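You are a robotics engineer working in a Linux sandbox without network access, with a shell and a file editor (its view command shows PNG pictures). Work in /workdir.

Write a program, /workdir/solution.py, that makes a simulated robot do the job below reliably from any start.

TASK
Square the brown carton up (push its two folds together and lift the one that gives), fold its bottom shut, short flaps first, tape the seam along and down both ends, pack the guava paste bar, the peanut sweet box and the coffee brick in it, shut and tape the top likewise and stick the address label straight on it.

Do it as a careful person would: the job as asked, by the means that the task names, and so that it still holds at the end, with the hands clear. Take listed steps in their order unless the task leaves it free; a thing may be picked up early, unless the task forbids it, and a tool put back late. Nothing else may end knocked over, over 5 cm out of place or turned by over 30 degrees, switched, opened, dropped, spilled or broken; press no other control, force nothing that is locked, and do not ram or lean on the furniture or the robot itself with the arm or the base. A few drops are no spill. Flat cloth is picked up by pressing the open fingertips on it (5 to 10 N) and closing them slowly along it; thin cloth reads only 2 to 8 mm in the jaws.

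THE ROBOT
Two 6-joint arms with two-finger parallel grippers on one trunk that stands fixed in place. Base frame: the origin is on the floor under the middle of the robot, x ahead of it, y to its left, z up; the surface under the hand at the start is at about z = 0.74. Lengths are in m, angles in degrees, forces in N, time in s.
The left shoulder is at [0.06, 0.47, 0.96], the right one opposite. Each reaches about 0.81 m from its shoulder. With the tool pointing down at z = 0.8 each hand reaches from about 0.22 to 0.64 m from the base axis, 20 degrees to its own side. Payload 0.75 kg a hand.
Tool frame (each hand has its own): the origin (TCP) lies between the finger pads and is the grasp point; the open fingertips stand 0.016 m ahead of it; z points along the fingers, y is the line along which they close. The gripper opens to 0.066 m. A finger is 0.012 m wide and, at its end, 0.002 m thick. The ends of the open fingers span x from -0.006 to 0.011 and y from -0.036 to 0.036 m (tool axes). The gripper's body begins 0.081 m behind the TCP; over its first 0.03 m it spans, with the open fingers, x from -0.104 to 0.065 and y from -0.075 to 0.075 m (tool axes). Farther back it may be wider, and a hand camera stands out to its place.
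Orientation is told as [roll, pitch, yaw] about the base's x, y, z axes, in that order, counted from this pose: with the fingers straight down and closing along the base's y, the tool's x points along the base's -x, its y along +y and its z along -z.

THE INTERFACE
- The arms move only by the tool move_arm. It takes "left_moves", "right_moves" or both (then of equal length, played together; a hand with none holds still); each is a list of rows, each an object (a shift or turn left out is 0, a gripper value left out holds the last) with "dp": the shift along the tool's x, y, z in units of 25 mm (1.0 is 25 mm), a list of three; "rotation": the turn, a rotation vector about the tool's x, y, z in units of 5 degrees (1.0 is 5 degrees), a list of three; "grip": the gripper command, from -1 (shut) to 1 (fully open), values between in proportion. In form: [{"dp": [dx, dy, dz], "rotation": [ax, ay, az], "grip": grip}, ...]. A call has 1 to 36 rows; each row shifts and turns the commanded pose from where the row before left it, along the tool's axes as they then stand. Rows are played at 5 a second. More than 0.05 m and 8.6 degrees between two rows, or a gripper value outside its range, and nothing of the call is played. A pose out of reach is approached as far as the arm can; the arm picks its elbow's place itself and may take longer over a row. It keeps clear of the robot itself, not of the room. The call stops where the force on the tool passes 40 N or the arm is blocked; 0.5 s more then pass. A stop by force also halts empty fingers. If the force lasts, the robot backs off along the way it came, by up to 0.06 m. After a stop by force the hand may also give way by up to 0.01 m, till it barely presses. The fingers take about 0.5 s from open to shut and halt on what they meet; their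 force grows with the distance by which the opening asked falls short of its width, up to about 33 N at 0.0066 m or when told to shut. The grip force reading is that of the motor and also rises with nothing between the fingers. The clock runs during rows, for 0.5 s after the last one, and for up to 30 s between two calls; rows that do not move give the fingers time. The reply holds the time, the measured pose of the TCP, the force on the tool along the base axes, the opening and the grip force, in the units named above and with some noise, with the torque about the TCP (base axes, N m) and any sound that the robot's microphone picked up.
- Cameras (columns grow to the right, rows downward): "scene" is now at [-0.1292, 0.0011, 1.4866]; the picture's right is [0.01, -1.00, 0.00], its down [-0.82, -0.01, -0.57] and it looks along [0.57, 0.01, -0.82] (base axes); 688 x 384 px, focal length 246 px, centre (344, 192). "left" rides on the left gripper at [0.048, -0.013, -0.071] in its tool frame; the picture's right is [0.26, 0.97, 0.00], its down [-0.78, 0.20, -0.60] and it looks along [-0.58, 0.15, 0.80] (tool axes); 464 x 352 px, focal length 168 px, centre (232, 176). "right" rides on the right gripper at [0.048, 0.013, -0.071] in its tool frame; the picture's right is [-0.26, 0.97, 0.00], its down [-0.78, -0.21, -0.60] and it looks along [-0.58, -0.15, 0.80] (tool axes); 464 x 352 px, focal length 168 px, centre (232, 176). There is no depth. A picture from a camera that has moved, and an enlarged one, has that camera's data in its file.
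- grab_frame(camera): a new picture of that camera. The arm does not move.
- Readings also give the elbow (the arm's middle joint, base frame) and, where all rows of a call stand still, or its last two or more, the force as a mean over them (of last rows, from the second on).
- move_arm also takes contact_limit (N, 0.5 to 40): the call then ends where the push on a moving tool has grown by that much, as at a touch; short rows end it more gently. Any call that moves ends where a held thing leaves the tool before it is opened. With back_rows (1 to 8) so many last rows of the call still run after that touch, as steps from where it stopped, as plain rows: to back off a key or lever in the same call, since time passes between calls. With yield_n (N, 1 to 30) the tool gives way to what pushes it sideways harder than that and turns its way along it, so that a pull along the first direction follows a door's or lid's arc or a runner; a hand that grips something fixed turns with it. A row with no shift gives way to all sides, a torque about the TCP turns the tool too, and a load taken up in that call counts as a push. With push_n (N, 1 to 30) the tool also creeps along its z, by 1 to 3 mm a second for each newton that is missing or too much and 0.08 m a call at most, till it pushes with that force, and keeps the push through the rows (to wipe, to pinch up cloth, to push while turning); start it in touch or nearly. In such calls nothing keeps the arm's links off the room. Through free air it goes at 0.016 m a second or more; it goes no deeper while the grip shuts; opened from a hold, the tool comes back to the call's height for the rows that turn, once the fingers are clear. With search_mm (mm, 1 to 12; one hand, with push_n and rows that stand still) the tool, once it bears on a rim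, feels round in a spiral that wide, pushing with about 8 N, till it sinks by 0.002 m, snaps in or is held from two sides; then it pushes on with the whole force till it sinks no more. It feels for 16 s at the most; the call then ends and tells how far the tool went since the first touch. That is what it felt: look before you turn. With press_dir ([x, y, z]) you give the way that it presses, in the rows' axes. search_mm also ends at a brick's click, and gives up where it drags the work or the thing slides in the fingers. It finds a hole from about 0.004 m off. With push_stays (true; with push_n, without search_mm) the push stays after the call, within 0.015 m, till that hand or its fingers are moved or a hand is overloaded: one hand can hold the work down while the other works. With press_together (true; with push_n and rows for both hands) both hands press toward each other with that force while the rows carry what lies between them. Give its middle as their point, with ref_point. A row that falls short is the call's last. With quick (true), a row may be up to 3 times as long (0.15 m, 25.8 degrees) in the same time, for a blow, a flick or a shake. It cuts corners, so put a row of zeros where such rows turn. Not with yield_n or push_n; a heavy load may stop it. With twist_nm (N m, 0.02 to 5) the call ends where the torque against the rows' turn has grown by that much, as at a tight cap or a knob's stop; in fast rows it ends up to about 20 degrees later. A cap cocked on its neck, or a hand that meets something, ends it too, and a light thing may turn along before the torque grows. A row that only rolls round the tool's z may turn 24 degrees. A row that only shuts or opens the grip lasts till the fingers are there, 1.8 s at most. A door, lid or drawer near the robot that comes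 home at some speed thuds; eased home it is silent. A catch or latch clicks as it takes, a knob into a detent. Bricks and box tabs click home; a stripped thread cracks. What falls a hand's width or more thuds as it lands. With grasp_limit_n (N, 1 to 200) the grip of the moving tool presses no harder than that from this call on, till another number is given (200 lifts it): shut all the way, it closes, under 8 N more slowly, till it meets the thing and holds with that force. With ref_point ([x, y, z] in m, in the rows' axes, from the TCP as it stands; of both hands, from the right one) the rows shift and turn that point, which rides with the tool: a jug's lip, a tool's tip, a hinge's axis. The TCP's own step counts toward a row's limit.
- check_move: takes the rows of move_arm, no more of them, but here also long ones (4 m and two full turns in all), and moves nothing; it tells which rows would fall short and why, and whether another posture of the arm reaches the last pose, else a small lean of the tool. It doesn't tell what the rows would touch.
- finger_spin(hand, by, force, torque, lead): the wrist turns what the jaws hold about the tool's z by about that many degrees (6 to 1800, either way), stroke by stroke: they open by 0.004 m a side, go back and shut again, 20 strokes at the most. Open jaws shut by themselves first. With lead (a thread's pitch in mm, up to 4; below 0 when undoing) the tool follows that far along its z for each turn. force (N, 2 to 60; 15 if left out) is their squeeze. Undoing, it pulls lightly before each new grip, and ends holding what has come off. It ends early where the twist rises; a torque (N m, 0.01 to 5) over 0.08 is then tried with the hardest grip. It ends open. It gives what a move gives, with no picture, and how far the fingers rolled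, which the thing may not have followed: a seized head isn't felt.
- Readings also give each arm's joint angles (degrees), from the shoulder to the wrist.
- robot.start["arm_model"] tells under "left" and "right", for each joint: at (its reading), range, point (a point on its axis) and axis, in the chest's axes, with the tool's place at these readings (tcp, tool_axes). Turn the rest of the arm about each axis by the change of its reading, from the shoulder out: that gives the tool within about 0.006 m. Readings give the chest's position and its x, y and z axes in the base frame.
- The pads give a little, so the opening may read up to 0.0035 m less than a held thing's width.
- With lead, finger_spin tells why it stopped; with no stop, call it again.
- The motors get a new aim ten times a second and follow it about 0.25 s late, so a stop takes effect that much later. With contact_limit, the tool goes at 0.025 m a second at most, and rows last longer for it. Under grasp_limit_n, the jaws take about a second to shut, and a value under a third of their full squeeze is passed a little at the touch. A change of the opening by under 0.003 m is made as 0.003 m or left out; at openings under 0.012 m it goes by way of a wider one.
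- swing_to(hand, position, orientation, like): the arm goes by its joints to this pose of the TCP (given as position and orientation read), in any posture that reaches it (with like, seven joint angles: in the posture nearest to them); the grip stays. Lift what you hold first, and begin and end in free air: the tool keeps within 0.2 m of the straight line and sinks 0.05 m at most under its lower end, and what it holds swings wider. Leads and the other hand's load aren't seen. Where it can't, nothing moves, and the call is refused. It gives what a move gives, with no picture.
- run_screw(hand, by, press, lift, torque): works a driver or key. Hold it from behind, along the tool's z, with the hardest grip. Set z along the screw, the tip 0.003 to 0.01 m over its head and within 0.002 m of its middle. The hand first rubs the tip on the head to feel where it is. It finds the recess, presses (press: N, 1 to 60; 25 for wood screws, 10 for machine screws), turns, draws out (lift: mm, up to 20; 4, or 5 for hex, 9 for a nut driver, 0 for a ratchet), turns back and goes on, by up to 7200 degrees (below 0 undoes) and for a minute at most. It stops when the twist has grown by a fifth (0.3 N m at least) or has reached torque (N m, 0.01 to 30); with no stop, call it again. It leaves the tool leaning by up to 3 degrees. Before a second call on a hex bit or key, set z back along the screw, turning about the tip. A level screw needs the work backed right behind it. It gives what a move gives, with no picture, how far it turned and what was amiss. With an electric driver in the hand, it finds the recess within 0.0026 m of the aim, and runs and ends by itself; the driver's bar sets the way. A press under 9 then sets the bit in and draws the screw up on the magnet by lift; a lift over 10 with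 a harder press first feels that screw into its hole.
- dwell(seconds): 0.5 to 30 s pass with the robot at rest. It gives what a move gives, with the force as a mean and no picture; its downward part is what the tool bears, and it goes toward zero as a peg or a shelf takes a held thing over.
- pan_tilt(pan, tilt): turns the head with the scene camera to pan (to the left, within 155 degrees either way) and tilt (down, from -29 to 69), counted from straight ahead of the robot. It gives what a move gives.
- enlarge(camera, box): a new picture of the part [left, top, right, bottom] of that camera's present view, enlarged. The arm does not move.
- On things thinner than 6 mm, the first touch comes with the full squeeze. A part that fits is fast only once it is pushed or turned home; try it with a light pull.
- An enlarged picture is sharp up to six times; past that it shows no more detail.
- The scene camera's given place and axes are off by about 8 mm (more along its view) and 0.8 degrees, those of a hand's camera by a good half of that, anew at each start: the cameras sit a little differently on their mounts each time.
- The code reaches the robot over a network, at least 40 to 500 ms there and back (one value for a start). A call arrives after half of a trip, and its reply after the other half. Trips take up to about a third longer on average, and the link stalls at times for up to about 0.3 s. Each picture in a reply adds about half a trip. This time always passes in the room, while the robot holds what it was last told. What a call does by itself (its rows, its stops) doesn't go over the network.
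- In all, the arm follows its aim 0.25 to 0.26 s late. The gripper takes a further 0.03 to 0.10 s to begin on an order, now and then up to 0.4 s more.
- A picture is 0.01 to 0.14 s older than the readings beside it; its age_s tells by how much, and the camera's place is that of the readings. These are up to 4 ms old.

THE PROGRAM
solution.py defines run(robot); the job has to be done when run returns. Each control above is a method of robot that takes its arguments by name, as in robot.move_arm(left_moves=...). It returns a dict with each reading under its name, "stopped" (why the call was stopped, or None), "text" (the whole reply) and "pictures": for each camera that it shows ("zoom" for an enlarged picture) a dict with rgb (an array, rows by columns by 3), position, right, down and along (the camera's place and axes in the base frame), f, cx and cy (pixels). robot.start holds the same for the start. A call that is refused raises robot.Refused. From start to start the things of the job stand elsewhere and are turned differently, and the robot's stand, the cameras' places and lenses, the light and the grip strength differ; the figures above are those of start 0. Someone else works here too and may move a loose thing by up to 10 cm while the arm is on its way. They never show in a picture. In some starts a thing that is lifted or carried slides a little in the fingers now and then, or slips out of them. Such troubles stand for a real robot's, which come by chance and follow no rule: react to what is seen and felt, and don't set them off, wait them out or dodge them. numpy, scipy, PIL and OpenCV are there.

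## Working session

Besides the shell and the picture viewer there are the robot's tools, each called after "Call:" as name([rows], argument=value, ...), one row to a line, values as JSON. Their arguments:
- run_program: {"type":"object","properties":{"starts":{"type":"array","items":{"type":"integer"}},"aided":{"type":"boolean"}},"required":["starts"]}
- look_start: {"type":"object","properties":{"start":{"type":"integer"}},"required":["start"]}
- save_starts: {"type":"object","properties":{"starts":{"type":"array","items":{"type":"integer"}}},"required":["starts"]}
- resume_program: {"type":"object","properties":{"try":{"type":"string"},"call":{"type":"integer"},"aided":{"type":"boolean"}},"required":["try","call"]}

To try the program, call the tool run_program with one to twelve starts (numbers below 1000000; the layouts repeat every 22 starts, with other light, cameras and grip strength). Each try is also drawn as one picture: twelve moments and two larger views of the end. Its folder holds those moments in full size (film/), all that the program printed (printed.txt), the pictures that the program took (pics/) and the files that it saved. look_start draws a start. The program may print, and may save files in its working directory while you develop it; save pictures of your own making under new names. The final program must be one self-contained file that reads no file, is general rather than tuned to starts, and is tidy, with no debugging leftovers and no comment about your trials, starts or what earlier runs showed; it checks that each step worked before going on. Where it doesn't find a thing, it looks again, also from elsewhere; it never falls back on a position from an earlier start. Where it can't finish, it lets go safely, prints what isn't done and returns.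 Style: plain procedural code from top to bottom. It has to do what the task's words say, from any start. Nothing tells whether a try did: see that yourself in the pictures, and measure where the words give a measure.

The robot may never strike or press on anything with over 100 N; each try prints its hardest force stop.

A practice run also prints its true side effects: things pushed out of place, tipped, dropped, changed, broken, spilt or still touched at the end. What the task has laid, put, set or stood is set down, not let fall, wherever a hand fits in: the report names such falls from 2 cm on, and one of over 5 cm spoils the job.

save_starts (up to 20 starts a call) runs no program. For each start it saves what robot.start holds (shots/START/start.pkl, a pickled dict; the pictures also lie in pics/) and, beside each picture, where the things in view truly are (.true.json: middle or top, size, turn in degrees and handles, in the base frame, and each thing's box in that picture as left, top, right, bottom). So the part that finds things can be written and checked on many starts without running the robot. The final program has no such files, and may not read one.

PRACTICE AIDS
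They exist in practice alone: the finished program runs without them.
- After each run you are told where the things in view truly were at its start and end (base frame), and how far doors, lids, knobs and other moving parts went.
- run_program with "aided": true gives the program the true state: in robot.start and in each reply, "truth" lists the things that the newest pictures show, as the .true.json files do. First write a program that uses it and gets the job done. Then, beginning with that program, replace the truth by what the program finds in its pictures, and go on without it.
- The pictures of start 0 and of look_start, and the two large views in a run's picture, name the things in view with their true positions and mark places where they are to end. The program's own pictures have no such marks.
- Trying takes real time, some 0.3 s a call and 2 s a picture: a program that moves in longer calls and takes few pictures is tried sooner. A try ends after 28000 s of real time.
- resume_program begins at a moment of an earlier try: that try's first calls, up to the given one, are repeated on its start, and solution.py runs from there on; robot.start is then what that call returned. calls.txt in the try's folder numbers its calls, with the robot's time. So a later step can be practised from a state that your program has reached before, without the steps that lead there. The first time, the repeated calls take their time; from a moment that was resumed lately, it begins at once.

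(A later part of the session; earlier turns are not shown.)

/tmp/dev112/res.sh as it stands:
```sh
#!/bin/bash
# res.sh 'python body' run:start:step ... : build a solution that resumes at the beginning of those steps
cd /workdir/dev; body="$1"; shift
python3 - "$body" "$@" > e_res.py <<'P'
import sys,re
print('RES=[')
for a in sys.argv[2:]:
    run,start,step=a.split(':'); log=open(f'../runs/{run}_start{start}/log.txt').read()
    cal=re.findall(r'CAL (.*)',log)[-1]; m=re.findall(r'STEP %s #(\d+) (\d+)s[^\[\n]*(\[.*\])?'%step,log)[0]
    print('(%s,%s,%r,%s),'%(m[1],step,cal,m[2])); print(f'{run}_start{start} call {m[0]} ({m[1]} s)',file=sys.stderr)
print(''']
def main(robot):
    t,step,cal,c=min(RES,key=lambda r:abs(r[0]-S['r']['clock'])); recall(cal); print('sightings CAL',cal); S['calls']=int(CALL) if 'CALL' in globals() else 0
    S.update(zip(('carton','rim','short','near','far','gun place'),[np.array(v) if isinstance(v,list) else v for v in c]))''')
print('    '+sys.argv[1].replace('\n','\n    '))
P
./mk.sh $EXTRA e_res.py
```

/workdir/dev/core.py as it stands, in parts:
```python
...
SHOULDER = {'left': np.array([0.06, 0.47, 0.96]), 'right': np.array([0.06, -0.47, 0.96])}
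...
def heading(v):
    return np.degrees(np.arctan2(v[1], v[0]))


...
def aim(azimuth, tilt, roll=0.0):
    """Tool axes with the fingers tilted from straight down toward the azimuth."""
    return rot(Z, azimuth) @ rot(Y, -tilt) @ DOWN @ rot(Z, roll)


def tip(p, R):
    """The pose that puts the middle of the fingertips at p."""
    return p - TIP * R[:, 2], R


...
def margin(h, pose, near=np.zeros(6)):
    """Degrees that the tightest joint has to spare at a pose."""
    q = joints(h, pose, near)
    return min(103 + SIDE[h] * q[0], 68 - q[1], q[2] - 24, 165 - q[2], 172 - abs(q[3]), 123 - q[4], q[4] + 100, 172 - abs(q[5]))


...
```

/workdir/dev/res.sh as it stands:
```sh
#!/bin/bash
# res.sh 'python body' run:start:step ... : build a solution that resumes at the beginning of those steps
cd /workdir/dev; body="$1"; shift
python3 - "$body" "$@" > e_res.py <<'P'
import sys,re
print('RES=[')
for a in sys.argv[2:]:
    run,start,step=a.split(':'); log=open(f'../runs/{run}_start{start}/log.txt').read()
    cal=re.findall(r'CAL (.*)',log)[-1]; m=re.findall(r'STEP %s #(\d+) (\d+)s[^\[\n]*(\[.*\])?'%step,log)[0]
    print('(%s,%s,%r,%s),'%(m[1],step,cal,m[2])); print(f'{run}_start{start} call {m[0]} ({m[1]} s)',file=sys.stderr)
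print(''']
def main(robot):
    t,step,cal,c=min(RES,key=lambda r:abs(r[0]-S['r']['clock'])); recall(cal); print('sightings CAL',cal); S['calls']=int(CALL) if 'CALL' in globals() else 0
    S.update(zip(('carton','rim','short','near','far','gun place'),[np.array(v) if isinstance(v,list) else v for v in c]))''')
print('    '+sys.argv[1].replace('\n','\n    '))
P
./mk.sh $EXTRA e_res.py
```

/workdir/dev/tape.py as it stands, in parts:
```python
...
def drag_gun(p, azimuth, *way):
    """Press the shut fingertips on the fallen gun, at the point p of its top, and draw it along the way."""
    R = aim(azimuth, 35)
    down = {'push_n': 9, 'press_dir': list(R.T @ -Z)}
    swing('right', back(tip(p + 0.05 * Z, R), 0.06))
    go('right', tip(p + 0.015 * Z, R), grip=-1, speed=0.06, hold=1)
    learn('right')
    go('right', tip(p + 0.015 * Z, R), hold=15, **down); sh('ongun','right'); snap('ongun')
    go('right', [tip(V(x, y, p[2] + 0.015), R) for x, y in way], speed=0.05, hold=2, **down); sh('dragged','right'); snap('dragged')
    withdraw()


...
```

Call:
run_program(starts=[8,11,12,13,14,15,16,17], aided=true)

```text
start 8: the program ran to its end; ended at 549 s after 373 calls; force stops 0; side effects: none; picture: runs/171_start8/film.png
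truly, at the start (base frame, m): guava paste bar middle [0.333, 0.36, 0.759], turned 71.0 degrees; brown carton inside top [0.431, 0.159, 0.828], turned -94.0 degrees; peanut sweet box middle [0.588, 0.356, 0.759], turned 13.0 degrees; coffee brick middle [0.45, 0.427, 0.761], turned -115.0 degrees; address label middle [0.508, -0.48, 0.815], turned -55.0 degrees; brown carton back bottom flap middle [0.369, -0.007, 0.752], turned to 0.0 degrees (shut 90.0, open 0.0); brown carton back wall middle [0.462, -0.014, 0.752], turned to 178.0 degrees (shut 90.0, open 0.0); brown carton left bottom flap middle [0.388, 0.197, 0.749], turned to 0.0 degrees (shut 90.0, open 0.0); brown carton back top flap middle [0.556, -0.021, 0.752], turned to 0.0 degrees (shut 90.0, open 0.0); brown carton left wall middle [0.478, 0.19, 0.749], turned to 2.0 degrees (shut 90.0, open 0.0); brown carton front bottom flap middle [0.382, 0.162, 0.742], turned to 0.0 degrees (shut 90.0, open 0.0); red tape gun middle [0.503, -0.261, 0.769], turned 1.0 degrees; brown carton left top flap middle [0.567, 0.184, 0.749], turned to 0.0 degrees (shut 90.0, open 0.0)
truly, at the end (base frame, m): brown carton middle [0.377, -0.106, 0.876], turned -24.0 degrees; guava paste bar middle [0.333, 0.36, 0.759], turned 71.0 degrees; brown carton inside top [0.412, -0.026, 0.921], turned -24.0 degrees; peanut sweet box middle [0.588, 0.356, 0.759], turned 13.0 degrees; coffee brick middle [0.45, 0.427, 0.761], turned -115.0 degrees; address label middle [0.508, -0.481, 0.815], turned -55.0 degrees; label feeder middle [0.529, -0.466, 0.777], turned -55.0 degrees
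truly, parts that move: brown carton back bottom flap turns from 90 (shut) to 0 (open) degrees: 0 at the start, 0 to 90.3 on the way, 90.3 at the end; brown carton back wall turns from 90 (shut) to 0 (open) degrees: 178 at the start, 45 to 178 on the way, 92.3 at the end; brown carton left bottom flap turns from 90 (shut) to 0 (open) degrees: 0 at the start, 0 to 144.4 on the way, 90.1 at the end; brown carton back top flap turns from 90 (shut) to 0 (open) degrees: 0 at the start, -1.3 to 2.8 on the way, -1.1 at the end; brown carton left wall turns from 90 (shut) to 0 (open) degrees: 2 at the start, 2 to 135 on the way, 87.7 at the end; brown carton front bottom flap turns from 90 (shut) to 0 (open) degrees: 0 at the start, -1.1 to 90.3 on the way, 90.2 at the end; brown carton left top flap turns from 90 (shut) to 0 (open) degrees: 0 at the start, 0 to 0.1 on the way, 0.1 at the end; brown carton front top flap turns from 90 (shut) to 0 (open) degrees: 0 at the start, -1 to 4.1 on the way, 1.5 at the end
ALL DONE 250s
drop at 0.42 call 176
dropped, call 180
TROUBLE #180 270s dropped | tape:1473 dropping:1879
fetch [ 0.4827 -0.0572 -4.1588] 180 0.071 0.023 0.028
fetch [ 0.4624 -0.2493 -7.6849] 180 0.231 0.208 0.211
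hold (0, 0) [ 0.3408 -0.2157  0.769 ] [  42.   27.  114.    0.   39. -130.]
TROUBLE #208 305s a move was cut short (stopped in row 7 (right hand): the held thing left the tool) | tape:1466 fetch_gun:1330
fetch [ 0.4462 -0.2283 -7.9276] 180 0.208 0.192 0.195
hold (0, 0) [ 0.3247 -0.1942  0.769 ] [  46.   27.  113.    0.   40. -126.]
TROUBLE #224 322s a move was cut short (stopped in row 5 (right hand): the held thing left the tool) | tape:1466 fetch_gun:1330
fetch [ 0.4392 -0.2174 -6.2987] 180 0.196 0.186 0.19
hold (0, 0) [ 0.3169 -0.1868  0.769 ] [  48.   27.  113.    0.   40. -126.]
TROUBLE #240 338s a move was cut short (stopped in row 6 (right hand): the held thing left the tool) | tape:1466 fetch_gun:1330
fetch [ 0.4249 -0.21   -3.6306] 180 0.186 0.188 0.193
hold (0, 0) [ 0.3012 -0.1851  0.769 ] [  50.   26.  115.    0.   39. -127.]
ALL DONE 549s

start 11: the program ran to its end; ended at 405 s after 304 calls; force stops 0; side effects: none; picture: runs/171_start11/film.png
truly, at the start (base frame, m): guava paste bar middle [0.347, 0.32, 0.759], turned -57.0 degrees; brown carton inside top [0.394, 0.102, 0.828], turned -99.0 degrees; peanut sweet box middle [0.452, 0.329, 0.759], turned 97.0 degrees; coffee brick middle [0.564, 0.356, 0.761], turned -80.0 degrees; address label middle [0.635, -0.432, 0.815], turned -101.0 degrees; brown carton left bottom flap middle [0.355, 0.144, 0.749], turned to 0.0 degrees (shut 90.0, open 0.0); brown carton left wall middle [0.444, 0.129, 0.749], turned to 2.0 degrees (shut 90.0, open 0.0); brown carton front bottom flap middle [0.346, 0.11, 0.742], turned to 0.0 degrees (shut 90.0, open 0.0); brown carton back bottom flap middle [0.318, -0.058, 0.752], turned to 0.0 degrees (shut 90.0, open 0.0); brown carton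 left top flap middle [0.533, 0.114, 0.749], turned to 0.0 degrees (shut 90.0, open 0.0); brown carton front top flap middle [0.531, 0.079, 0.742], turned to 0.0 degrees (shut 90.0, open 0.0); brown carton back wall middle [0.411, -0.073, 0.752], turned to 178.0 degrees (shut 90.0, open 0.0); brown carton back top flap middle [0.503, -0.089, 0.752], turned to 0.0 degrees (shut 90.0, open 0.0); leaflet middle [0.723, 0.114, 0.873], turned -89.0 degrees; red tape gun middle [0.427, -0.281, 0.769], turned 2.0 degrees
truly, at the end (base frame, m): brown carton middle [0.34, -0.093, 0.876], turned -31.0 degrees; guava paste bar middle [0.347, 0.32, 0.759], turned -57.0 degrees; peanut sweet box middle [0.452, 0.329, 0.759], turned 97.0 degrees; coffee brick middle [0.564, 0.356, 0.761], turned -80.0 degrees; address label middle [0.635, -0.432, 0.815], turned -101.0 degrees; brown carton right top flap middle [0.49, -0.082, 0.787], turned to 0.7 degrees (shut 90.0, open 0.0); brown carton right wall middle [0.49, -0.082, 0.876], turned to 89.4 degrees (shut 90.0, open 0.0); red tape gun middle [0.506, -0.124, 0.789], turned -127.0 degrees; brown carton right bottom flap middle [0.453, -0.059, 0.925], turned to 87.9 degrees (shut 90.0, open 0.0); brown carton back top flap middle [0.431, 0.054, 0.783], turned to 1.0 degrees (shut 90.0, open 0.0); brown carton back wall middle [0.432, 0.055, 0.876], turned to 90.6 degrees (shut 90.0, open 0.0); brown carton back bottom flap middle [0.414, 0.026, 0.954], turned to 52.0 degrees (shut 90.0, open 0.0); brown carton front top flap middle [0.341, -0.092, 0.783], turned to 1.2 degrees (shut 90.0, open 0.0); leaflet middle [0.723, 0.114, 0.873], turned -89.0 degrees; brown carton front bottom flap middle [0.358, -0.064, 0.954], turned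 to 52.0 degrees (shut 90.0, open 0.0); brown carton left bottom flap middle [0.319, 0.022, 0.925], turned to 87.9 degrees (shut 90.0, open 0.0)
truly, parts that move: brown carton left bottom flap turns from 90 (shut) to 0 (open) degrees: 0 at the start, 0 to 143.9 on the way, 87.9 at the end; brown carton left wall turns from 90 (shut) to 0 (open) degrees: 2 at the start, 2 to 135 on the way, 89.4 at the end; brown carton front bottom flap turns from 90 (shut) to 0 (open) degrees: 0 at the start, -0.2 to 90.3 on the way, 52 at the end; brown carton back bottom flap turns from 90 (shut) to 0 (open) degrees: 0 at the start, 0 to 90.3 on the way, 52 at the end; brown carton left top flap turns from 90 (shut) to 0 (open) degrees: 0 at the start, 0 to 0 on the way, 0 at the end; brown carton front top flap turns from 90 (shut) to 0 (open) degrees: 0 at the start, 0 to 2.7 on the way, 1.2 at the end; brown carton back wall turns from 90 (shut) to 0 (open) degrees: 178 at the start, 45 to 178 on the way, 90.6 at the end; brown carton back top flap turns from 90 (shut) to 0 (open) degrees: 0 at the start, -1.4 to 1.3 on the way, 1 at the end
ALL DONE 292s
drop at 0.65 call 192
dropped, call 196
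TROUBLE #196 316s dropped | tape:1473 dropping:1879
fetch [   0.5105   -0.1179 -127.6531] 270 0.028 0.043 0.046
TROUBLE #216 332s a move was cut short (right hand out of reach, approached as far as the arm can) | tape:1466 fetch_gun:1314 clear_gun:1301 drag_gun:1278
fetch [   0.5095   -0.118  -127.2127] 270 0.027 0.042 0.045
TROUBLE #238 350s a move was cut short (right hand out of reach, approached as far as the arm can) | tape:1466 fetch_gun:1314 clear_gun:1301 drag_gun:1278
fetch [   0.5098   -0.1176 -127.4544] 270 0.027 0.043 0.046
TROUBLE #260 368s a move was cut short (right hand out of reach, approached as far as the arm can) | tape:1466 fetch_gun:1314 clear_gun:1301 drag_gun:1278
fetch [   0.5104   -0.1174 -127.5379] 270 0.027 0.043 0.046
TROUBLE #282 386s a move was cut short (right hand out of reach, approached as far as the arm can) | tape:1466 fetch_gun:1314 clear_gun:1301 drag_gun:1278
fetch [   0.5106   -0.1177 -127.1731] 270 0.028 0.043 0.046
ABORT step 5 Trouble('a move was cut short (right hand out of reach, approached as far as the arm can)') tape:1466 fetch_gun:1314 clear_gun:1301 drag_gun:1278

start 12: the program ran to its end; ended at 579 s after 382 calls; force stops 0; side effects: none; picture: runs/171_start12/film.png
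truly, at the start (base frame, m): guava paste bar middle [0.324, 0.396, 0.759], turned -70.0 degrees; brown carton inside top [0.422, 0.143, 0.828], turned -115.0 degrees; peanut sweet box middle [0.518, 0.358, 0.759], turned -118.0 degrees; coffee brick middle [0.649, 0.38, 0.761], turned 68.0 degrees; address label middle [0.481, -0.452, 0.815], turned -85.0 degrees; brown carton left bottom flap middle [0.395, 0.194, 0.749], turned to 0.0 degrees (shut 90.0, open 0.0); brown carton back bottom flap middle [0.305, 0.01, 0.752], turned to 0.0 degrees (shut 90.0, open 0.0); brown carton front bottom flap middle [0.377, 0.164, 0.742], turned to 0.0 degrees (shut 90.0, open 0.0); brown carton left wall middle [0.477, 0.156, 0.749], turned to 2.0 degrees (shut 90.0, open 0.0); brown carton back wall middle [0.39, -0.03, 0.752], turned to 178.0 degrees (shut 90.0, open 0.0); brown carton left top flap middle [0.558, 0.118, 0.749], turned to 0.0 degrees (shut 90.0, open 0.0); brown carton back top flap middle [0.476, -0.07, 0.752], turned to 0.0 degrees (shut 90.0, open 0.0); brown carton front top flap middle [0.547, 0.084, 0.742], turned to 0.0 degrees (shut 90.0, open 0.0); leaflet middle [0.72, 0.053, 0.873], turned -96.0 degrees
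truly, at the end (base frame, m): brown carton middle [0.359, -0.117, 0.876], turned -28.0 degrees; guava paste bar middle [0.324, 0.396, 0.759], turned -70.0 degrees; brown carton inside top [0.399, -0.04, 0.921], turned -28.0 degrees; peanut sweet box middle [0.518, 0.358, 0.759], turned -118.0 degrees; coffee brick middle [0.649, 0.38, 0.761], turned 68.0 degrees; address label middle [0.481, -0.452, 0.815], turned -85.0 degrees; label feeder middle [0.507, -0.45, 0.777], turned -85.0 degrees
truly, parts that move: brown carton left bottom flap turns from 90 (shut) to 0 (open) degrees: 0 at the start, 0 to 143.6 on the way, 90.9 at the end; brown carton back bottom flap turns from 90 (shut) to 0 (open) degrees: 0 at the start, 0 to 90.4 on the way, 90.3 at the end; brown carton front bottom flap turns from 90 (shut) to 0 (open) degrees: 0 at the start, 0 to 90.3 on the way, 90.2 at the end; brown carton left wall turns from 90 (shut) to 0 (open) degrees: 2 at the start, 2 to 135 on the way, 89.2 at the end; brown carton back wall turns from 90 (shut) to 0 (open) degrees: 178 at the start, 45 to 178 on the way, 90.8 at the end; brown carton left top flap turns from 90 (shut) to 0 (open) degrees: 0 at the start, 0 to 0 on the way, 0 at the end; brown carton back top flap turns from 90 (shut) to 0 (open) degrees: 0 at the start, -1.1 to 0.5 on the way, -0.4 at the end; brown carton front top flap turns from 90 (shut) to 0 (open) degrees: 0 at the start, 0 to 2.4 on the way, 1 at the end
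ALL DONE 283s
drop at 0.57 call 192
dropped, call 196
TROUBLE #196 305s dropped | tape:1473 dropping:1879
fetch [  0.6492  -0.1426 -85.7308] 180 0.156 0.106 0.101
fetch [  0.4722  -0.2483 -78.8205] 180 0.131 0.042 0.024
fetch [  0.4279  -0.3147 -15.0317] 180 0.188 0.117 0.118
hold (0, 0) [ 0.3115 -0.2659  0.769 ] [  39.   20.  127.    0.   33. -126.]
ALL DONE 578s

start 13: the program ran to its end; ended at 461 s after 292 calls; force stops 0; side effects: none; picture: runs/171_start13/film.png
truly, at the start (base frame, m): brown carton middle [0.45, 0.11, 0.742], turned -90.0 degrees; guava paste bar middle [0.297, 0.402, 0.759], turned 87.0 degrees; brown carton inside top [0.405, 0.11, 0.828], turned -90.0 degrees; peanut sweet box middle [0.451, 0.366, 0.759], turned -149.0 degrees; coffee brick middle [0.603, 0.367, 0.761], turned -43.0 degrees; address label middle [0.525, -0.43, 0.815], turned -90.0 degrees; brown carton back bottom flap middle [0.356, -0.06, 0.752], turned to 0.0 degrees (shut 90.0, open 0.0); brown carton back wall middle [0.45, -0.06, 0.752], turned to 178.0 degrees (shut 90.0, open 0.0); brown carton front bottom flap middle [0.356, 0.11, 0.742], turned to 0.0 degrees (shut 90.0, open 0.0); brown carton left bottom flap middle [0.36, 0.145, 0.749], turned to 0.0 degrees (shut 90.0, open 0.0); brown carton left wall middle [0.45, 0.145, 0.749], turned to 2.0 degrees (shut 90.0, open 0.0); brown carton back top flap middle [0.544, -0.06, 0.752], turned to 0.0 degrees (shut 90.0, open 0.0); brown carton front top flap middle [0.544, 0.11, 0.742], turned to 0.0 degrees (shut 90.0, open 0.0); brown carton left top flap middle [0.54, 0.145, 0.749], turned to 0.0 degrees (shut 90.0, open 0.0); red tape gun middle [0.449, -0.276, 0.769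], turned 2.0 degrees
truly, at the end (base frame, m): brown carton middle [0.348, -0.104, 0.876], turned -30.0 degrees; guava paste bar middle [0.297, 0.402, 0.759], turned 87.0 degrees; brown carton inside top [0.392, -0.029, 0.921], turned -30.0 degrees; peanut sweet box middle [0.451, 0.366, 0.759], turned -149.0 degrees; coffee brick middle [0.603, 0.367, 0.761], turned -43.0 degrees; address label middle [0.525, -0.43, 0.815], turned -90.0 degrees; label feeder middle [0.551, -0.43, 0.777], turned -90.0 degrees; red tape gun middle [0.45, -0.277, 0.769], turned 1.0 degrees
truly, parts that move: brown carton back bottom flap turns from 90 (shut) to 0 (open) degrees: 0 at the start, 0 to 90.4 on the way, 90.4 at the end; brown carton back wall turns from 90 (shut) to 0 (open) degrees: 178 at the start, 45 to 178 on the way, 90.2 at the end; brown carton front bottom flap turns from 90 (shut) to 0 (open) degrees: 0 at the start, -0.7 to 90.3 on the way, 90.2 at the end; brown carton left bottom flap turns from 90 (shut) to 0 (open) degrees: 0 at the start, 0 to 143.9 on the way, 91.2 at the end; brown carton left wall turns from 90 (shut) to 0 (open) degrees: 2 at the start, 2 to 135 on the way, 89.8 at the end; brown carton back top flap turns from 90 (shut) to 0 (open) degrees: 0 at the start, -0.9 to 1.3 on the way, 0.7 at the end; brown carton front top flap turns from 90 (shut) to 0 (open) degrees: 0 at the start, 0 to 2.1 on the way, 1.1 at the end; brown carton left top flap turns from 90 (shut) to 0 (open) degrees: 0 at the start, 0 to 0 on the way, -0 at the end
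ALL DONE 283s
drop at 0.27 call 192
dropped, call 196
TROUBLE #196 304s dropped | tape:1473 dropping:1879
fetch [ 0.4054 -0.2594  3.674 ] 0 0.097 0.179 0.193
ALL DONE 461s

start 14: the program ran to its end; ended at 345 s after 243 calls; force stops 3, the hardest at 40 N; side effects: none; picture: runs/171_start14/film.png
truly, at the start (base frame, m): guava paste bar middle [0.367, 0.407, 0.759], turned 110.0 degrees; brown carton inside top [0.426, 0.087, 0.828], turned -97.0 degrees; peanut sweet box middle [0.501, 0.428, 0.759], turned 81.0 degrees; coffee brick middle [0.641, 0.323, 0.761], turned -129.0 degrees; address label middle [0.456, -0.474, 0.815], turned -66.0 degrees; brown carton back bottom flap middle [0.357, -0.075, 0.752], turned to 0.0 degrees (shut 90.0, open 0.0); brown carton back wall middle [0.45, -0.087, 0.752], turned to 178.0 degrees (shut 90.0, open 0.0); brown carton front bottom flap middle [0.377, 0.093, 0.742], turned to 0.0 degrees (shut 90.0, open 0.0); brown carton back top flap middle [0.543, -0.098, 0.752], turned to 0.0 degrees (shut 90.0, open 0.0); brown carton left bottom flap middle [0.385, 0.128, 0.749], turned to 0.0 degrees (shut 90.0, open 0.0); brown carton left wall middle [0.475, 0.117, 0.749], turned to 2.0 degrees (shut 90.0, open 0.0); brown carton front top flap middle [0.564, 0.07, 0.742], turned to 0.0 degrees (shut 90.0, open 0.0); brown carton left top flap middle [0.564, 0.106, 0.749], turned to 0.0 degrees (shut 90.0, open 0.0); red tape gun middle [0.592, -0.272, 0.769], turned -6.0 degrees
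truly, at the end (base frame, m): brown carton middle [0.343, -0.109, 0.876], turned -29.0 degrees; guava paste bar middle [0.367, 0.407, 0.759], turned 110.0 degrees; peanut sweet box middle [0.501, 0.428, 0.759], turned 81.0 degrees; coffee brick middle [0.641, 0.323, 0.761], turned -129.0 degrees; address label middle [0.456, -0.474, 0.815], turned -66.0 degrees; red tape gun middle [0.745, -0.148, 0.767], turned -94.0 degrees; brown carton right top flap middle [0.491, -0.092, 0.787], turned to -0.1 degrees (shut 90.0, open 0.0); brown carton right bottom flap middle [0.453, -0.071, 0.925], turned to 87.4 degrees (shut 90.0, open 0.0); leaflet middle [0.865, 0.102, 0.873], turned -81.0 degrees; label feeder middle [0.48, -0.464, 0.777], turned -66.0 degrees; brown carton back wall middle [0.426, 0.043, 0.876], turned to 90.1 degrees (shut 90.0, open 0.0); brown carton back top flap middle [0.426, 0.043, 0.783], turned to 0.3 degrees (shut 90.0, open 0.0); brown carton front top flap middle [0.343, -0.108, 0.783], turned to 1.2 degrees (shut 90.0, open 0.0); brown carton back bottom flap middle [0.41, 0.013, 0.954], turned to 51.5 degrees (shut 90.0, open 0.0); brown carton front bottom flap middle [0.359, -0.079, 0.954], turned to 51.9 degrees (shut 90.0, open 0.0)
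truly, parts that move: brown carton back bottom flap turns from 90 (shut) to 0 (open) degrees: 0 at the start, 0 to 90.3 on the way, 51.5 at the end; brown carton back wall turns from 90 (shut) to 0 (open) degrees: 178 at the start, 45 to 178 on the way, 90.1 at the end; brown carton front bottom flap turns from 90 (shut) to 0 (open) degrees: 0 at the start, 0 to 90.3 on the way, 51.9 at the end; brown carton back top flap turns from 90 (shut) to 0 (open) degrees: 0 at the start, -3 to 2 on the way, 0.3 at the end; brown carton left bottom flap turns from 90 (shut) to 0 (open) degrees: 0 at the start, 0 to 144.1 on the way, 87.4 at the end; brown carton left wall turns from 90 (shut) to 0 (open) degrees: 2 at the start, 2 to 135 on the way, 89.9 at the end; brown carton front top flap turns from 90 (shut) to 0 (open) degrees: 0 at the start, -0.3 to 1.7 on the way, 1.2 at the end; brown carton left top flap turns from 90 (shut) to 0 (open) degrees: 0 at the start, 0 to 0 on the way, -0 at the end
ALL DONE 257s
drop at 0.53 call 181
dropped, call 185
TROUBLE #185 277s dropped | tape:1473 dropping:1879
fetch [ 0.7892  0.0401 93.0759] 90 0.252 0.245 0.251
TROUBLE #196 292s a move was cut short (right hand out of reach, approached as far as the arm can) | tape:1466 fetch_gun:1314 clear_gun:1298 drag_gun:1280
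fetch [ 0.7848  0.0374 88.8193] 90 0.254 0.242 0.247
TROUBLE #208 306s a move was cut short (right hand out of reach, approached as far as the arm can) | tape:1466 fetch_gun:1314 clear_gun:1298 drag_gun:1280
fetch [ 0.7869  0.0373 90.1414] 90 0.255 0.246 0.252
TROUBLE #221 322s a move was cut short (right hand out of reach, approached as far as the arm can) | tape:1466 fetch_gun:1314 clear_gun:1298 drag_gun:1280
fetch [  0.7366  -0.1575 -91.4743] 180 0.251 0.222 0.219
TROUBLE #232 334s a move was cut short (right hand out of reach, approached as far as the arm can) | tape:1466 fetch_gun:1314 clear_gun:1298 drag_gun:1280
fetch [  0.7412  -0.1579 -88.5764] 180 0.256 0.22 0.217
ABORT step 5 Trouble('a move was cut short (right hand out of reach, approached as far as the arm can)') tape:1466 fetch_gun:1314 clear_gun:1298 drag_gun:1280

start 15: the program ran to its end; ended at 540 s after 346 calls; force stops 0; side effects: none; picture: runs/171_start15/film.png
truly, at the start (base frame, m): brown carton middle [0.45, 0.11, 0.742], turned -90.0 degrees; guava paste bar middle [0.323, 0.377, 0.759], turned 45.0 degrees; brown carton inside top [0.405, 0.11, 0.828], turned -90.0 degrees; peanut sweet box middle [0.44, 0.335, 0.759], turned -94.0 degrees; coffee brick middle [0.635, 0.339, 0.761], turned -147.0 degrees; address label middle [0.525, -0.43, 0.815], turned -90.0 degrees; brown carton back bottom flap middle [0.356, -0.06, 0.752], turned to 0.0 degrees (shut 90.0, open 0.0); brown carton back wall middle [0.45, -0.06, 0.752], turned to 178.0 degrees (shut 90.0, open 0.0); brown carton front bottom flap middle [0.356, 0.11, 0.742], turned to 0.0 degrees (shut 90.0, open 0.0); brown carton left bottom flap middle [0.36, 0.145, 0.749], turned to 0.0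 degrees (shut 90.0, open 0.0); brown carton back top flap middle [0.544, -0.06, 0.752], turned to 0.0 degrees (shut 90.0, open 0.0); brown carton left wall middle [0.45, 0.145, 0.749], turned to 2.0 degrees (shut 90.0, open 0.0); red tape gun middle [0.449, -0.276, 0.769], turned 2.0 degrees; brown carton front top flap middle [0.544, 0.11, 0.742], turned to 0.0 degrees (shut 90.0, open 0.0); brown carton left top flap middle [0.54, 0.145, 0.749], turned to 0.0 degrees (shut 90.0, open 0.0)
truly, at the end (base frame, m): brown carton middle [0.351, -0.106, 0.876], turned -29.0 degrees; guava paste bar middle [0.323, 0.377, 0.759], turned 45.0 degrees; brown carton inside top [0.393, -0.03, 0.921], turned -29.0 degrees; peanut sweet box middle [0.44, 0.335, 0.759], turned -94.0 degrees; coffee brick middle [0.635, 0.339, 0.761], turned -147.0 degrees; address label middle [0.525, -0.43, 0.815], turned -90.0 degrees; label feeder middle [0.551, -0.43, 0.777], turned -90.0 degrees; red tape gun middle [0.452, -0.276, 0.769], turned 1.0 degrees
truly, parts that move: brown carton back bottom flap turns from 90 (shut) to 0 (open) degrees: 0 at the start, 0 to 90.5 on the way, 90.4 at the end; brown carton back wall turns from 90 (shut) to 0 (open) degrees: 178 at the start, 45 to 178 on the way, 89.9 at the end; brown carton front bottom flap turns from 90 (shut) to 0 (open) degrees: 0 at the start, -1.4 to 90.3 on the way, 90.2 at the end; brown carton left bottom flap turns from 90 (shut) to 0 (open) degrees: 0 at the start, 0 to 143.2 on the way, 92.1 at the end; brown carton back top flap turns from 90 (shut) to 0 (open) degrees: 0 at the start, -1.4 to 1.5 on the way, -0.2 at the end; brown carton left wall turns from 90 (shut) to 0 (open) degrees: 2 at the start,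 2 to 135 on the way, 90.1 at the end; brown carton front top flap turns from 90 (shut) to 0 (open) degrees: 0 at the start, 0 to 2.8 on the way, 2.2 at the end; brown carton left top flap turns from 90 (shut) to 0 (open) degrees: 0 at the start, 0 to 0 on the way, 0 at the end
ALL DONE 308s
drop at 0.68 call 211
dropped, call 215
TROUBLE #215 330s dropped | tape:1473 dropping:1879
fetch [   0.5968   -0.3199 -173.8598] 180 0.185 0.278 0.298
fetch [   0.4984   -0.277  -177.2017] 180 0.109 0.178 0.196
hold (10, 0) [ 0.6241 -0.2879  0.769 ] [19. 56. 57. -3. 58. 17.]
ALL DONE 540s

start 16: the program ran to its end; ended at 578 s after 385 calls; force stops 0; side effects: none; picture: runs/171_start16/film.png
truly, at the start (base frame, m): brown carton middle [0.439, 0.136, 0.742], turned -76.0 degrees; guava paste bar middle [0.328, 0.4, 0.759], turned 175.0 degrees; brown carton inside top [0.396, 0.125, 0.828], turned -76.0 degrees; peanut sweet box middle [0.47, 0.376, 0.759], turned -97.0 degrees; coffee brick middle [0.618, 0.403, 0.761], turned -21.0 degrees; address label middle [0.487, -0.432, 0.815], turned -88.0 degrees; brown carton back bottom flap middle [0.39, -0.051, 0.752], turned to 0.0 degrees (shut 90.0, open 0.0); brown carton back wall middle [0.481, -0.028, 0.752], turned to 178.0 degrees (shut 90.0, open 0.0); brown carton front bottom flap middle [0.348, 0.113, 0.742], turned to 0.0 degrees (shut 90.0, open 0.0); brown carton left bottom flap middle [0.343, 0.148, 0.749], turned to 0.0 degrees (shut 90.0, open 0.0); brown carton left wall middle [0.43, 0.17, 0.749], turned to 2.0 degrees (shut 90.0, open 0.0); brown carton back top flap middle [0.572, -0.005, 0.752], turned to 0.0 degrees (shut 90.0, open 0.0); brown carton left top flap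 middle [0.517, 0.193, 0.749], turned to 0.0 degrees (shut 90.0, open 0.0); brown carton front top flap middle [0.53, 0.16, 0.742], turned to 0.0 degrees (shut 90.0, open 0.0); red tape gun middle [0.519, -0.255, 0.769], turned 5.0 degrees
truly, at the end (base frame, m): brown carton middle [0.364, -0.11, 0.876], turned -29.0 degrees; guava paste bar middle [0.328, 0.4, 0.759], turned 175.0 degrees; brown carton inside top [0.406, -0.034, 0.921], turned -29.0 degrees; peanut sweet box middle [0.47, 0.376, 0.759], turned -97.0 degrees; coffee brick middle [0.618, 0.403, 0.761], turned -21.0 degrees; address label middle [0.487, -0.432, 0.815], turned -88.0 degrees; label feeder middle [0.513, -0.431, 0.777], turned -88.0 degrees
truly, parts that move: brown carton back bottom flap turns from 90 (shut) to 0 (open) degrees: 0 at the start, 0 to 90.3 on the way, 90.3 at the end; brown carton back wall turns from 90 (shut) to 0 (open) degrees: 178 at the start, 45 to 178 on the way, 90.5 at the end; brown carton front bottom flap turns from 90 (shut) to 0 (open) degrees: 0 at the start, -0.4 to 90.3 on the way, 90.2 at the end; brown carton left bottom flap turns from 90 (shut) to 0 (open) degrees: 0 at the start, 0 to 143.2 on the way, 90.5 at the end; brown carton left wall turns from 90 (shut) to 0 (open) degrees: 2 at the start, 2 to 135 on the way, 89.5 at the end; brown carton back top flap turns from 90 (shut) to 0 (open) degrees: 0 at the start, -2.1 to 1.3 on the way, -0 at the end; brown carton left top flap turns from 90 (shut) to 0 (open) degrees: 0 at the start, 0 to 0 on the way, 0 at the end; brown carton front top flap turns from 90 (shut) to 0 (open) degrees: 0 at the start, 0 to 2.3 on the way, 0.7 at the end
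ALL DONE 278s
drop at 0.6 call 192
dropped, call 196
TROUBLE #196 299s dropped | tape:1473 dropping:1879
fetch [  0.6351  -0.11   -92.9903] 0 0.136 0.075 0.079
fetch [  0.5201  -0.2321 -78.6249] 180 0.112 0.032 0.016
fetch [ 0.445  -0.3025 -5.7306] 180 0.167 0.11 0.117
hold (0, 0) [ 0.3223 -0.2731  0.769 ] [  37.   21.  126.    0.   33. -137.]
ALL DONE 578s

start 17: the program ran to its end; ended at 593 s after 392 calls; force stops 1, the hardest at 40 N; side effects: none; picture: runs/171_start17/film.png
truly, at the start (base frame, m): guava paste bar middle [0.387, 0.344, 0.759], turned -101.0 degrees; brown carton inside top [0.399, 0.023, 0.828], turned -77.0 degrees; peanut sweet box middle [0.527, 0.366, 0.759], turned -174.0 degrees; coffee brick middle [0.678, 0.248, 0.761], turned 118.0 degrees; address label middle [0.654, -0.488, 0.815], turned -122.0 degrees; brown carton back bottom flap middle [0.39, -0.153, 0.752], turned to 0.0 degrees (shut 90.0, open 0.0); brown carton front bottom flap middle [0.351, 0.012, 0.742], turned to 0.0 degrees (shut 90.0, open 0.0); brown carton left bottom flap middle [0.347, 0.047, 0.749], turned to 0.0 degrees (shut 90.0, open 0.0); brown carton left wall middle [0.434, 0.068, 0.749], turned to 2.0 degrees (shut 90.0, open 0.0); brown carton back wall middle [0.481, -0.132, 0.752], turned to 178.0 degrees (shut 90.0, open 0.0); brown carton left top flap middle [0.522, 0.088, 0.749], turned to 0.0 degrees (shut 90.0, open 0.0); brown carton front top flap middle [0.534, 0.055, 0.742], turned to 0.0 degrees (shut 90.0, open 0.0); brown carton back top flap middle [0.572, -0.111, 0.752], turned to 0.0 degrees (shut 90.0, open 0.0); red tape gun middle [0.535, -0.296, 0.769], turned -8.0 degrees
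truly, at the end (base frame, m): brown carton middle [0.351, -0.107, 0.876], turned -31.0 degrees; guava paste bar middle [0.387, 0.344, 0.759], turned -101.0 degrees; brown carton inside top [0.396, -0.032, 0.921], turned -31.0 degrees; peanut sweet box middle [0.527, 0.366, 0.759], turned -174.0 degrees; coffee brick middle [0.678, 0.248, 0.761], turned 118.0 degrees; address label middle [0.654, -0.488, 0.815], turned -122.0 degrees; label feeder middle [0.676, -0.502, 0.777], turned -122.0 degrees; red tape gun middle [0.535, -0.297, 0.769], turned -9.0 degrees
truly, parts that move: brown carton back bottom flap turns from 90 (shut) to 0 (open) degrees: 0 at the start, 0 to 90.4 on the way, 90.3 at the end; brown carton front bottom flap turns from 90 (shut) to 0 (open) degrees: 0 at the start, -0.2 to 90.3 on the way, 90.2 at the end; brown carton left bottom flap turns from 90 (shut) to 0 (open) degrees: 0 at the start, 0 to 144 on the way, 90.8 at the end; brown carton left wall turns from 90 (shut) to 0 (open) degrees: 2 at the start, 2 to 135 on the way, 89.5 at the end; brown carton back wall turns from 90 (shut) to 0 (open) degrees: 178 at the start, 45 to 178 on the way, 90.5 at the end; brown carton left top flap turns from 90 (shut) to 0 (open) degrees: 0 at the start, 0 to 0.2 on the way, 0.2 at the end; brown carton front top flap turns from 90 (shut) to 0 (open) degrees: 0 at the start, 0 to 2.2 on the way, 0.5 at the end; brown carton back top flap turns from 90 (shut) to 0 (open) degrees: 0 at the start, -1.1 to 2.6 on the way, 1.7 at the end
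TROUBLE #104 137s a move was cut short (stopped in row 3 (right hand): the force on the tool passed its limit at 40 N (the readings are from after the stop)) | square:923 open_up:889
ALL DONE 341s
drop at 0.95 call 247
dropped, call 251
TROUBLE #251 366s dropped | tape:1473 dropping:1879
fetch [  0.6367  -0.4467 157.839 ] 90 0.309 0.411 0.433
fetch [   0.555    -0.3706 -174.5936] 180 0.217 0.286 0.301
fetch [   0.5024   -0.2878 -173.8511] 180 0.125 0.188 0.205
hold (10, 0) [ 0.6285 -0.2913  0.769 ] [18. 56. 55. -2. 59. 13.]
ALL DONE 592s
```

```bash
cd /workdir/dev; python3 - <<'E'
s=open('tape.py').read()
s=s.replace("""    R = aim(azimuth, 35)
""","""    R = max((aim(a, tilt) for tilt in (35, 48, 60) for a in np.linspace(azimuth, heading(p - SHOULDER['right']), 4)),
            key=lambda R: min(4, margin('right', tip(p, R))))
""")
open('tape.py','w').write(s)
E
./res.sh "S['gun place']=V(0.427,-0.281,2); S['carton']=V(0.385,-0.02,60)
withdraw(); do_steps(5,5); snap('end')" 171:11:5
```

```text
171_start11 call 180 (292 s)
```

Call:
resume_program(try="171_start11", call=196, aided=true)

```text
start 11: the program ran to its end; ended at 497 s after 110 calls; force stops 0; side effects: none; picture: runs/172_start11/film.png
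truly, at the start (base frame, m): guava paste bar middle [0.347, 0.32, 0.759], turned -57.0 degrees; brown carton inside top [0.394, 0.102, 0.828], turned -99.0 degrees; peanut sweet box middle [0.452, 0.329, 0.759], turned 97.0 degrees; coffee brick middle [0.564, 0.356, 0.761], turned -80.0 degrees; address label middle [0.635, -0.432, 0.815], turned -101.0 degrees; brown carton left bottom flap middle [0.355, 0.144, 0.749], turned to 0.0 degrees (shut 90.0, open 0.0); brown carton left wall middle [0.444, 0.129, 0.749], turned to 2.0 degrees (shut 90.0, open 0.0); brown carton front bottom flap middle [0.346, 0.11, 0.742], turned to 0.0 degrees (shut 90.0, open 0.0); brown carton back bottom flap middle [0.318, -0.058, 0.752], turned to 0.0 degrees (shut 90.0, open 0.0); brown carton left top flap middle [0.533, 0.114, 0.749], turned to 0.0 degrees (shut 90.0, open 0.0); brown carton front top flap middle [0.531, 0.079, 0.742], turned to 0.0 degrees (shut 90.0, open 0.0); brown carton back wall middle [0.411, -0.073, 0.752], turned to 178.0 degrees (shut 90.0, open 0.0); brown carton back top flap middle [0.503, -0.089, 0.752], turned to 0.0 degrees (shut 90.0, open 0.0); leaflet middle [0.723, 0.114, 0.873], turned -89.0 degrees; red tape gun middle [0.427, -0.281, 0.769], turned 2.0 degrees
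truly, at the end (base frame, m): brown carton middle [0.355, -0.107, 0.876], turned -29.0 degrees; guava paste bar middle [0.347, 0.32, 0.759], turned -57.0 degrees; brown carton inside top [0.398, -0.031, 0.921], turned -29.0 degrees; peanut sweet box middle [0.452, 0.329, 0.759], turned 97.0 degrees; coffee brick middle [0.564, 0.356, 0.761], turned -80.0 degrees; address label middle [0.635, -0.432, 0.815], turned -101.0 degrees; red tape gun middle [0.426, -0.283, 0.769], turned 1.0 degrees; label feeder middle [0.661, -0.437, 0.777], turned -101.0 degrees
truly, parts that move: brown carton left bottom flap turns from 90 (shut) to 0 (open) degrees: 0 at the start, 0 to 144.1 on the way, 91.4 at the end; brown carton left wall turns from 90 (shut) to 0 (open) degrees: 2 at the start, 2 to 135 on the way, 89.9 at the end; brown carton front bottom flap turns from 90 (shut) to 0 (open) degrees: 0 at the start, -0.3 to 90.3 on the way, 90.2 at the end; brown carton back bottom flap turns from 90 (shut) to 0 (open) degrees: 0 at the start, 0 to 90.4 on the way, 90.4 at the end; brown carton left top flap turns from 90 (shut) to 0 (open) degrees: 0 at the start, 0 to 0 on the way, -0 at the end; brown carton front top flap turns from 90 (shut) to 0 (open) degrees: 0 at the start, 0 to 2.2 on the way, 1.8 at the end; brown carton back wall turns from 90 (shut) to 0 (open) degrees: 178 at the start, 45 to 178 on the way, 90.1 at the end; brown carton back top flap turns from 90 (shut) to 0 (open) degrees: 0 at the start, -1.3 to 1.1 on the way, -0.1 at the end
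fetch [  0.4045  -0.2053 -30.8445] 270 0.071 0.064 0.063
fetch [ 0.3907 -0.2988 11.6477] 0 0.144 0.236 0.251
ALL DONE 496s
```

```bash
cd /workdir/dev; python3 final.py; mkdir -p old/f173; cp core.py cam.py see.py cal.py things.py sq.py turn.py flap.py tape.py pack.py label.py job.py ../solution.py old/f173/; md5sum ../solution.py; wc -l ../solution.py; python3 -m pyflakes ../solution.py 2>&1 | head; grep -nE "\b(say|sh|snap|keep|tell|note|said|seen|failed|fitted|rolled|check_reach|calibrated)\(" ../solution.py; grep -n "#" ../solution.py | cut -c1-190; awk 'length>150' ../solution.py | wc -l
```

```text
unused ['run']
semicolons [5]
1741 lines, longest 163
786791949c1f3b86cb5f5c37e72ed67e  ../solution.py
1740 ../solution.py
python3.13: No module named pyflakes
32:# ---------------------------------------------------------------- geometry
124:# ---------------------------------------------------------------- arms
402:# ---------------------------------------------------------------- cameras
458:# ---------------------------------------------------------------- finding things
553:# ---------------------------------------------------------------- calibration on the leaflet
639:# ---------------------------------------------------------------- the things' shapes
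713:        if side and 'carton' in S:  # shaded card would pass for orange
770:# ---------------------------------------------------------------- squaring
932:# ---------------------------------------------------------------- standing the carton up, moving it and turning it over
1051:# ---------------------------------------------------------------- flaps
1111:        with suppress(Trouble):  # the move ends early if the flap shifts in the jaws, and leaving with them shut would drag the carton
1159:# ---------------------------------------------------------------- taping
1238:    for squeeze in (16, 200):  # eased for a moment, the grip lets the gun swing down to its rest against the hand
1337:        if roll % 180:  # it comes down on its edge, and has to be leant over toward its plate
1484:# ---------------------------------------------------------------- packing
1613:# ---------------------------------------------------------------- the label
1710:# ---------------------------------------------------------------- the job
2
```

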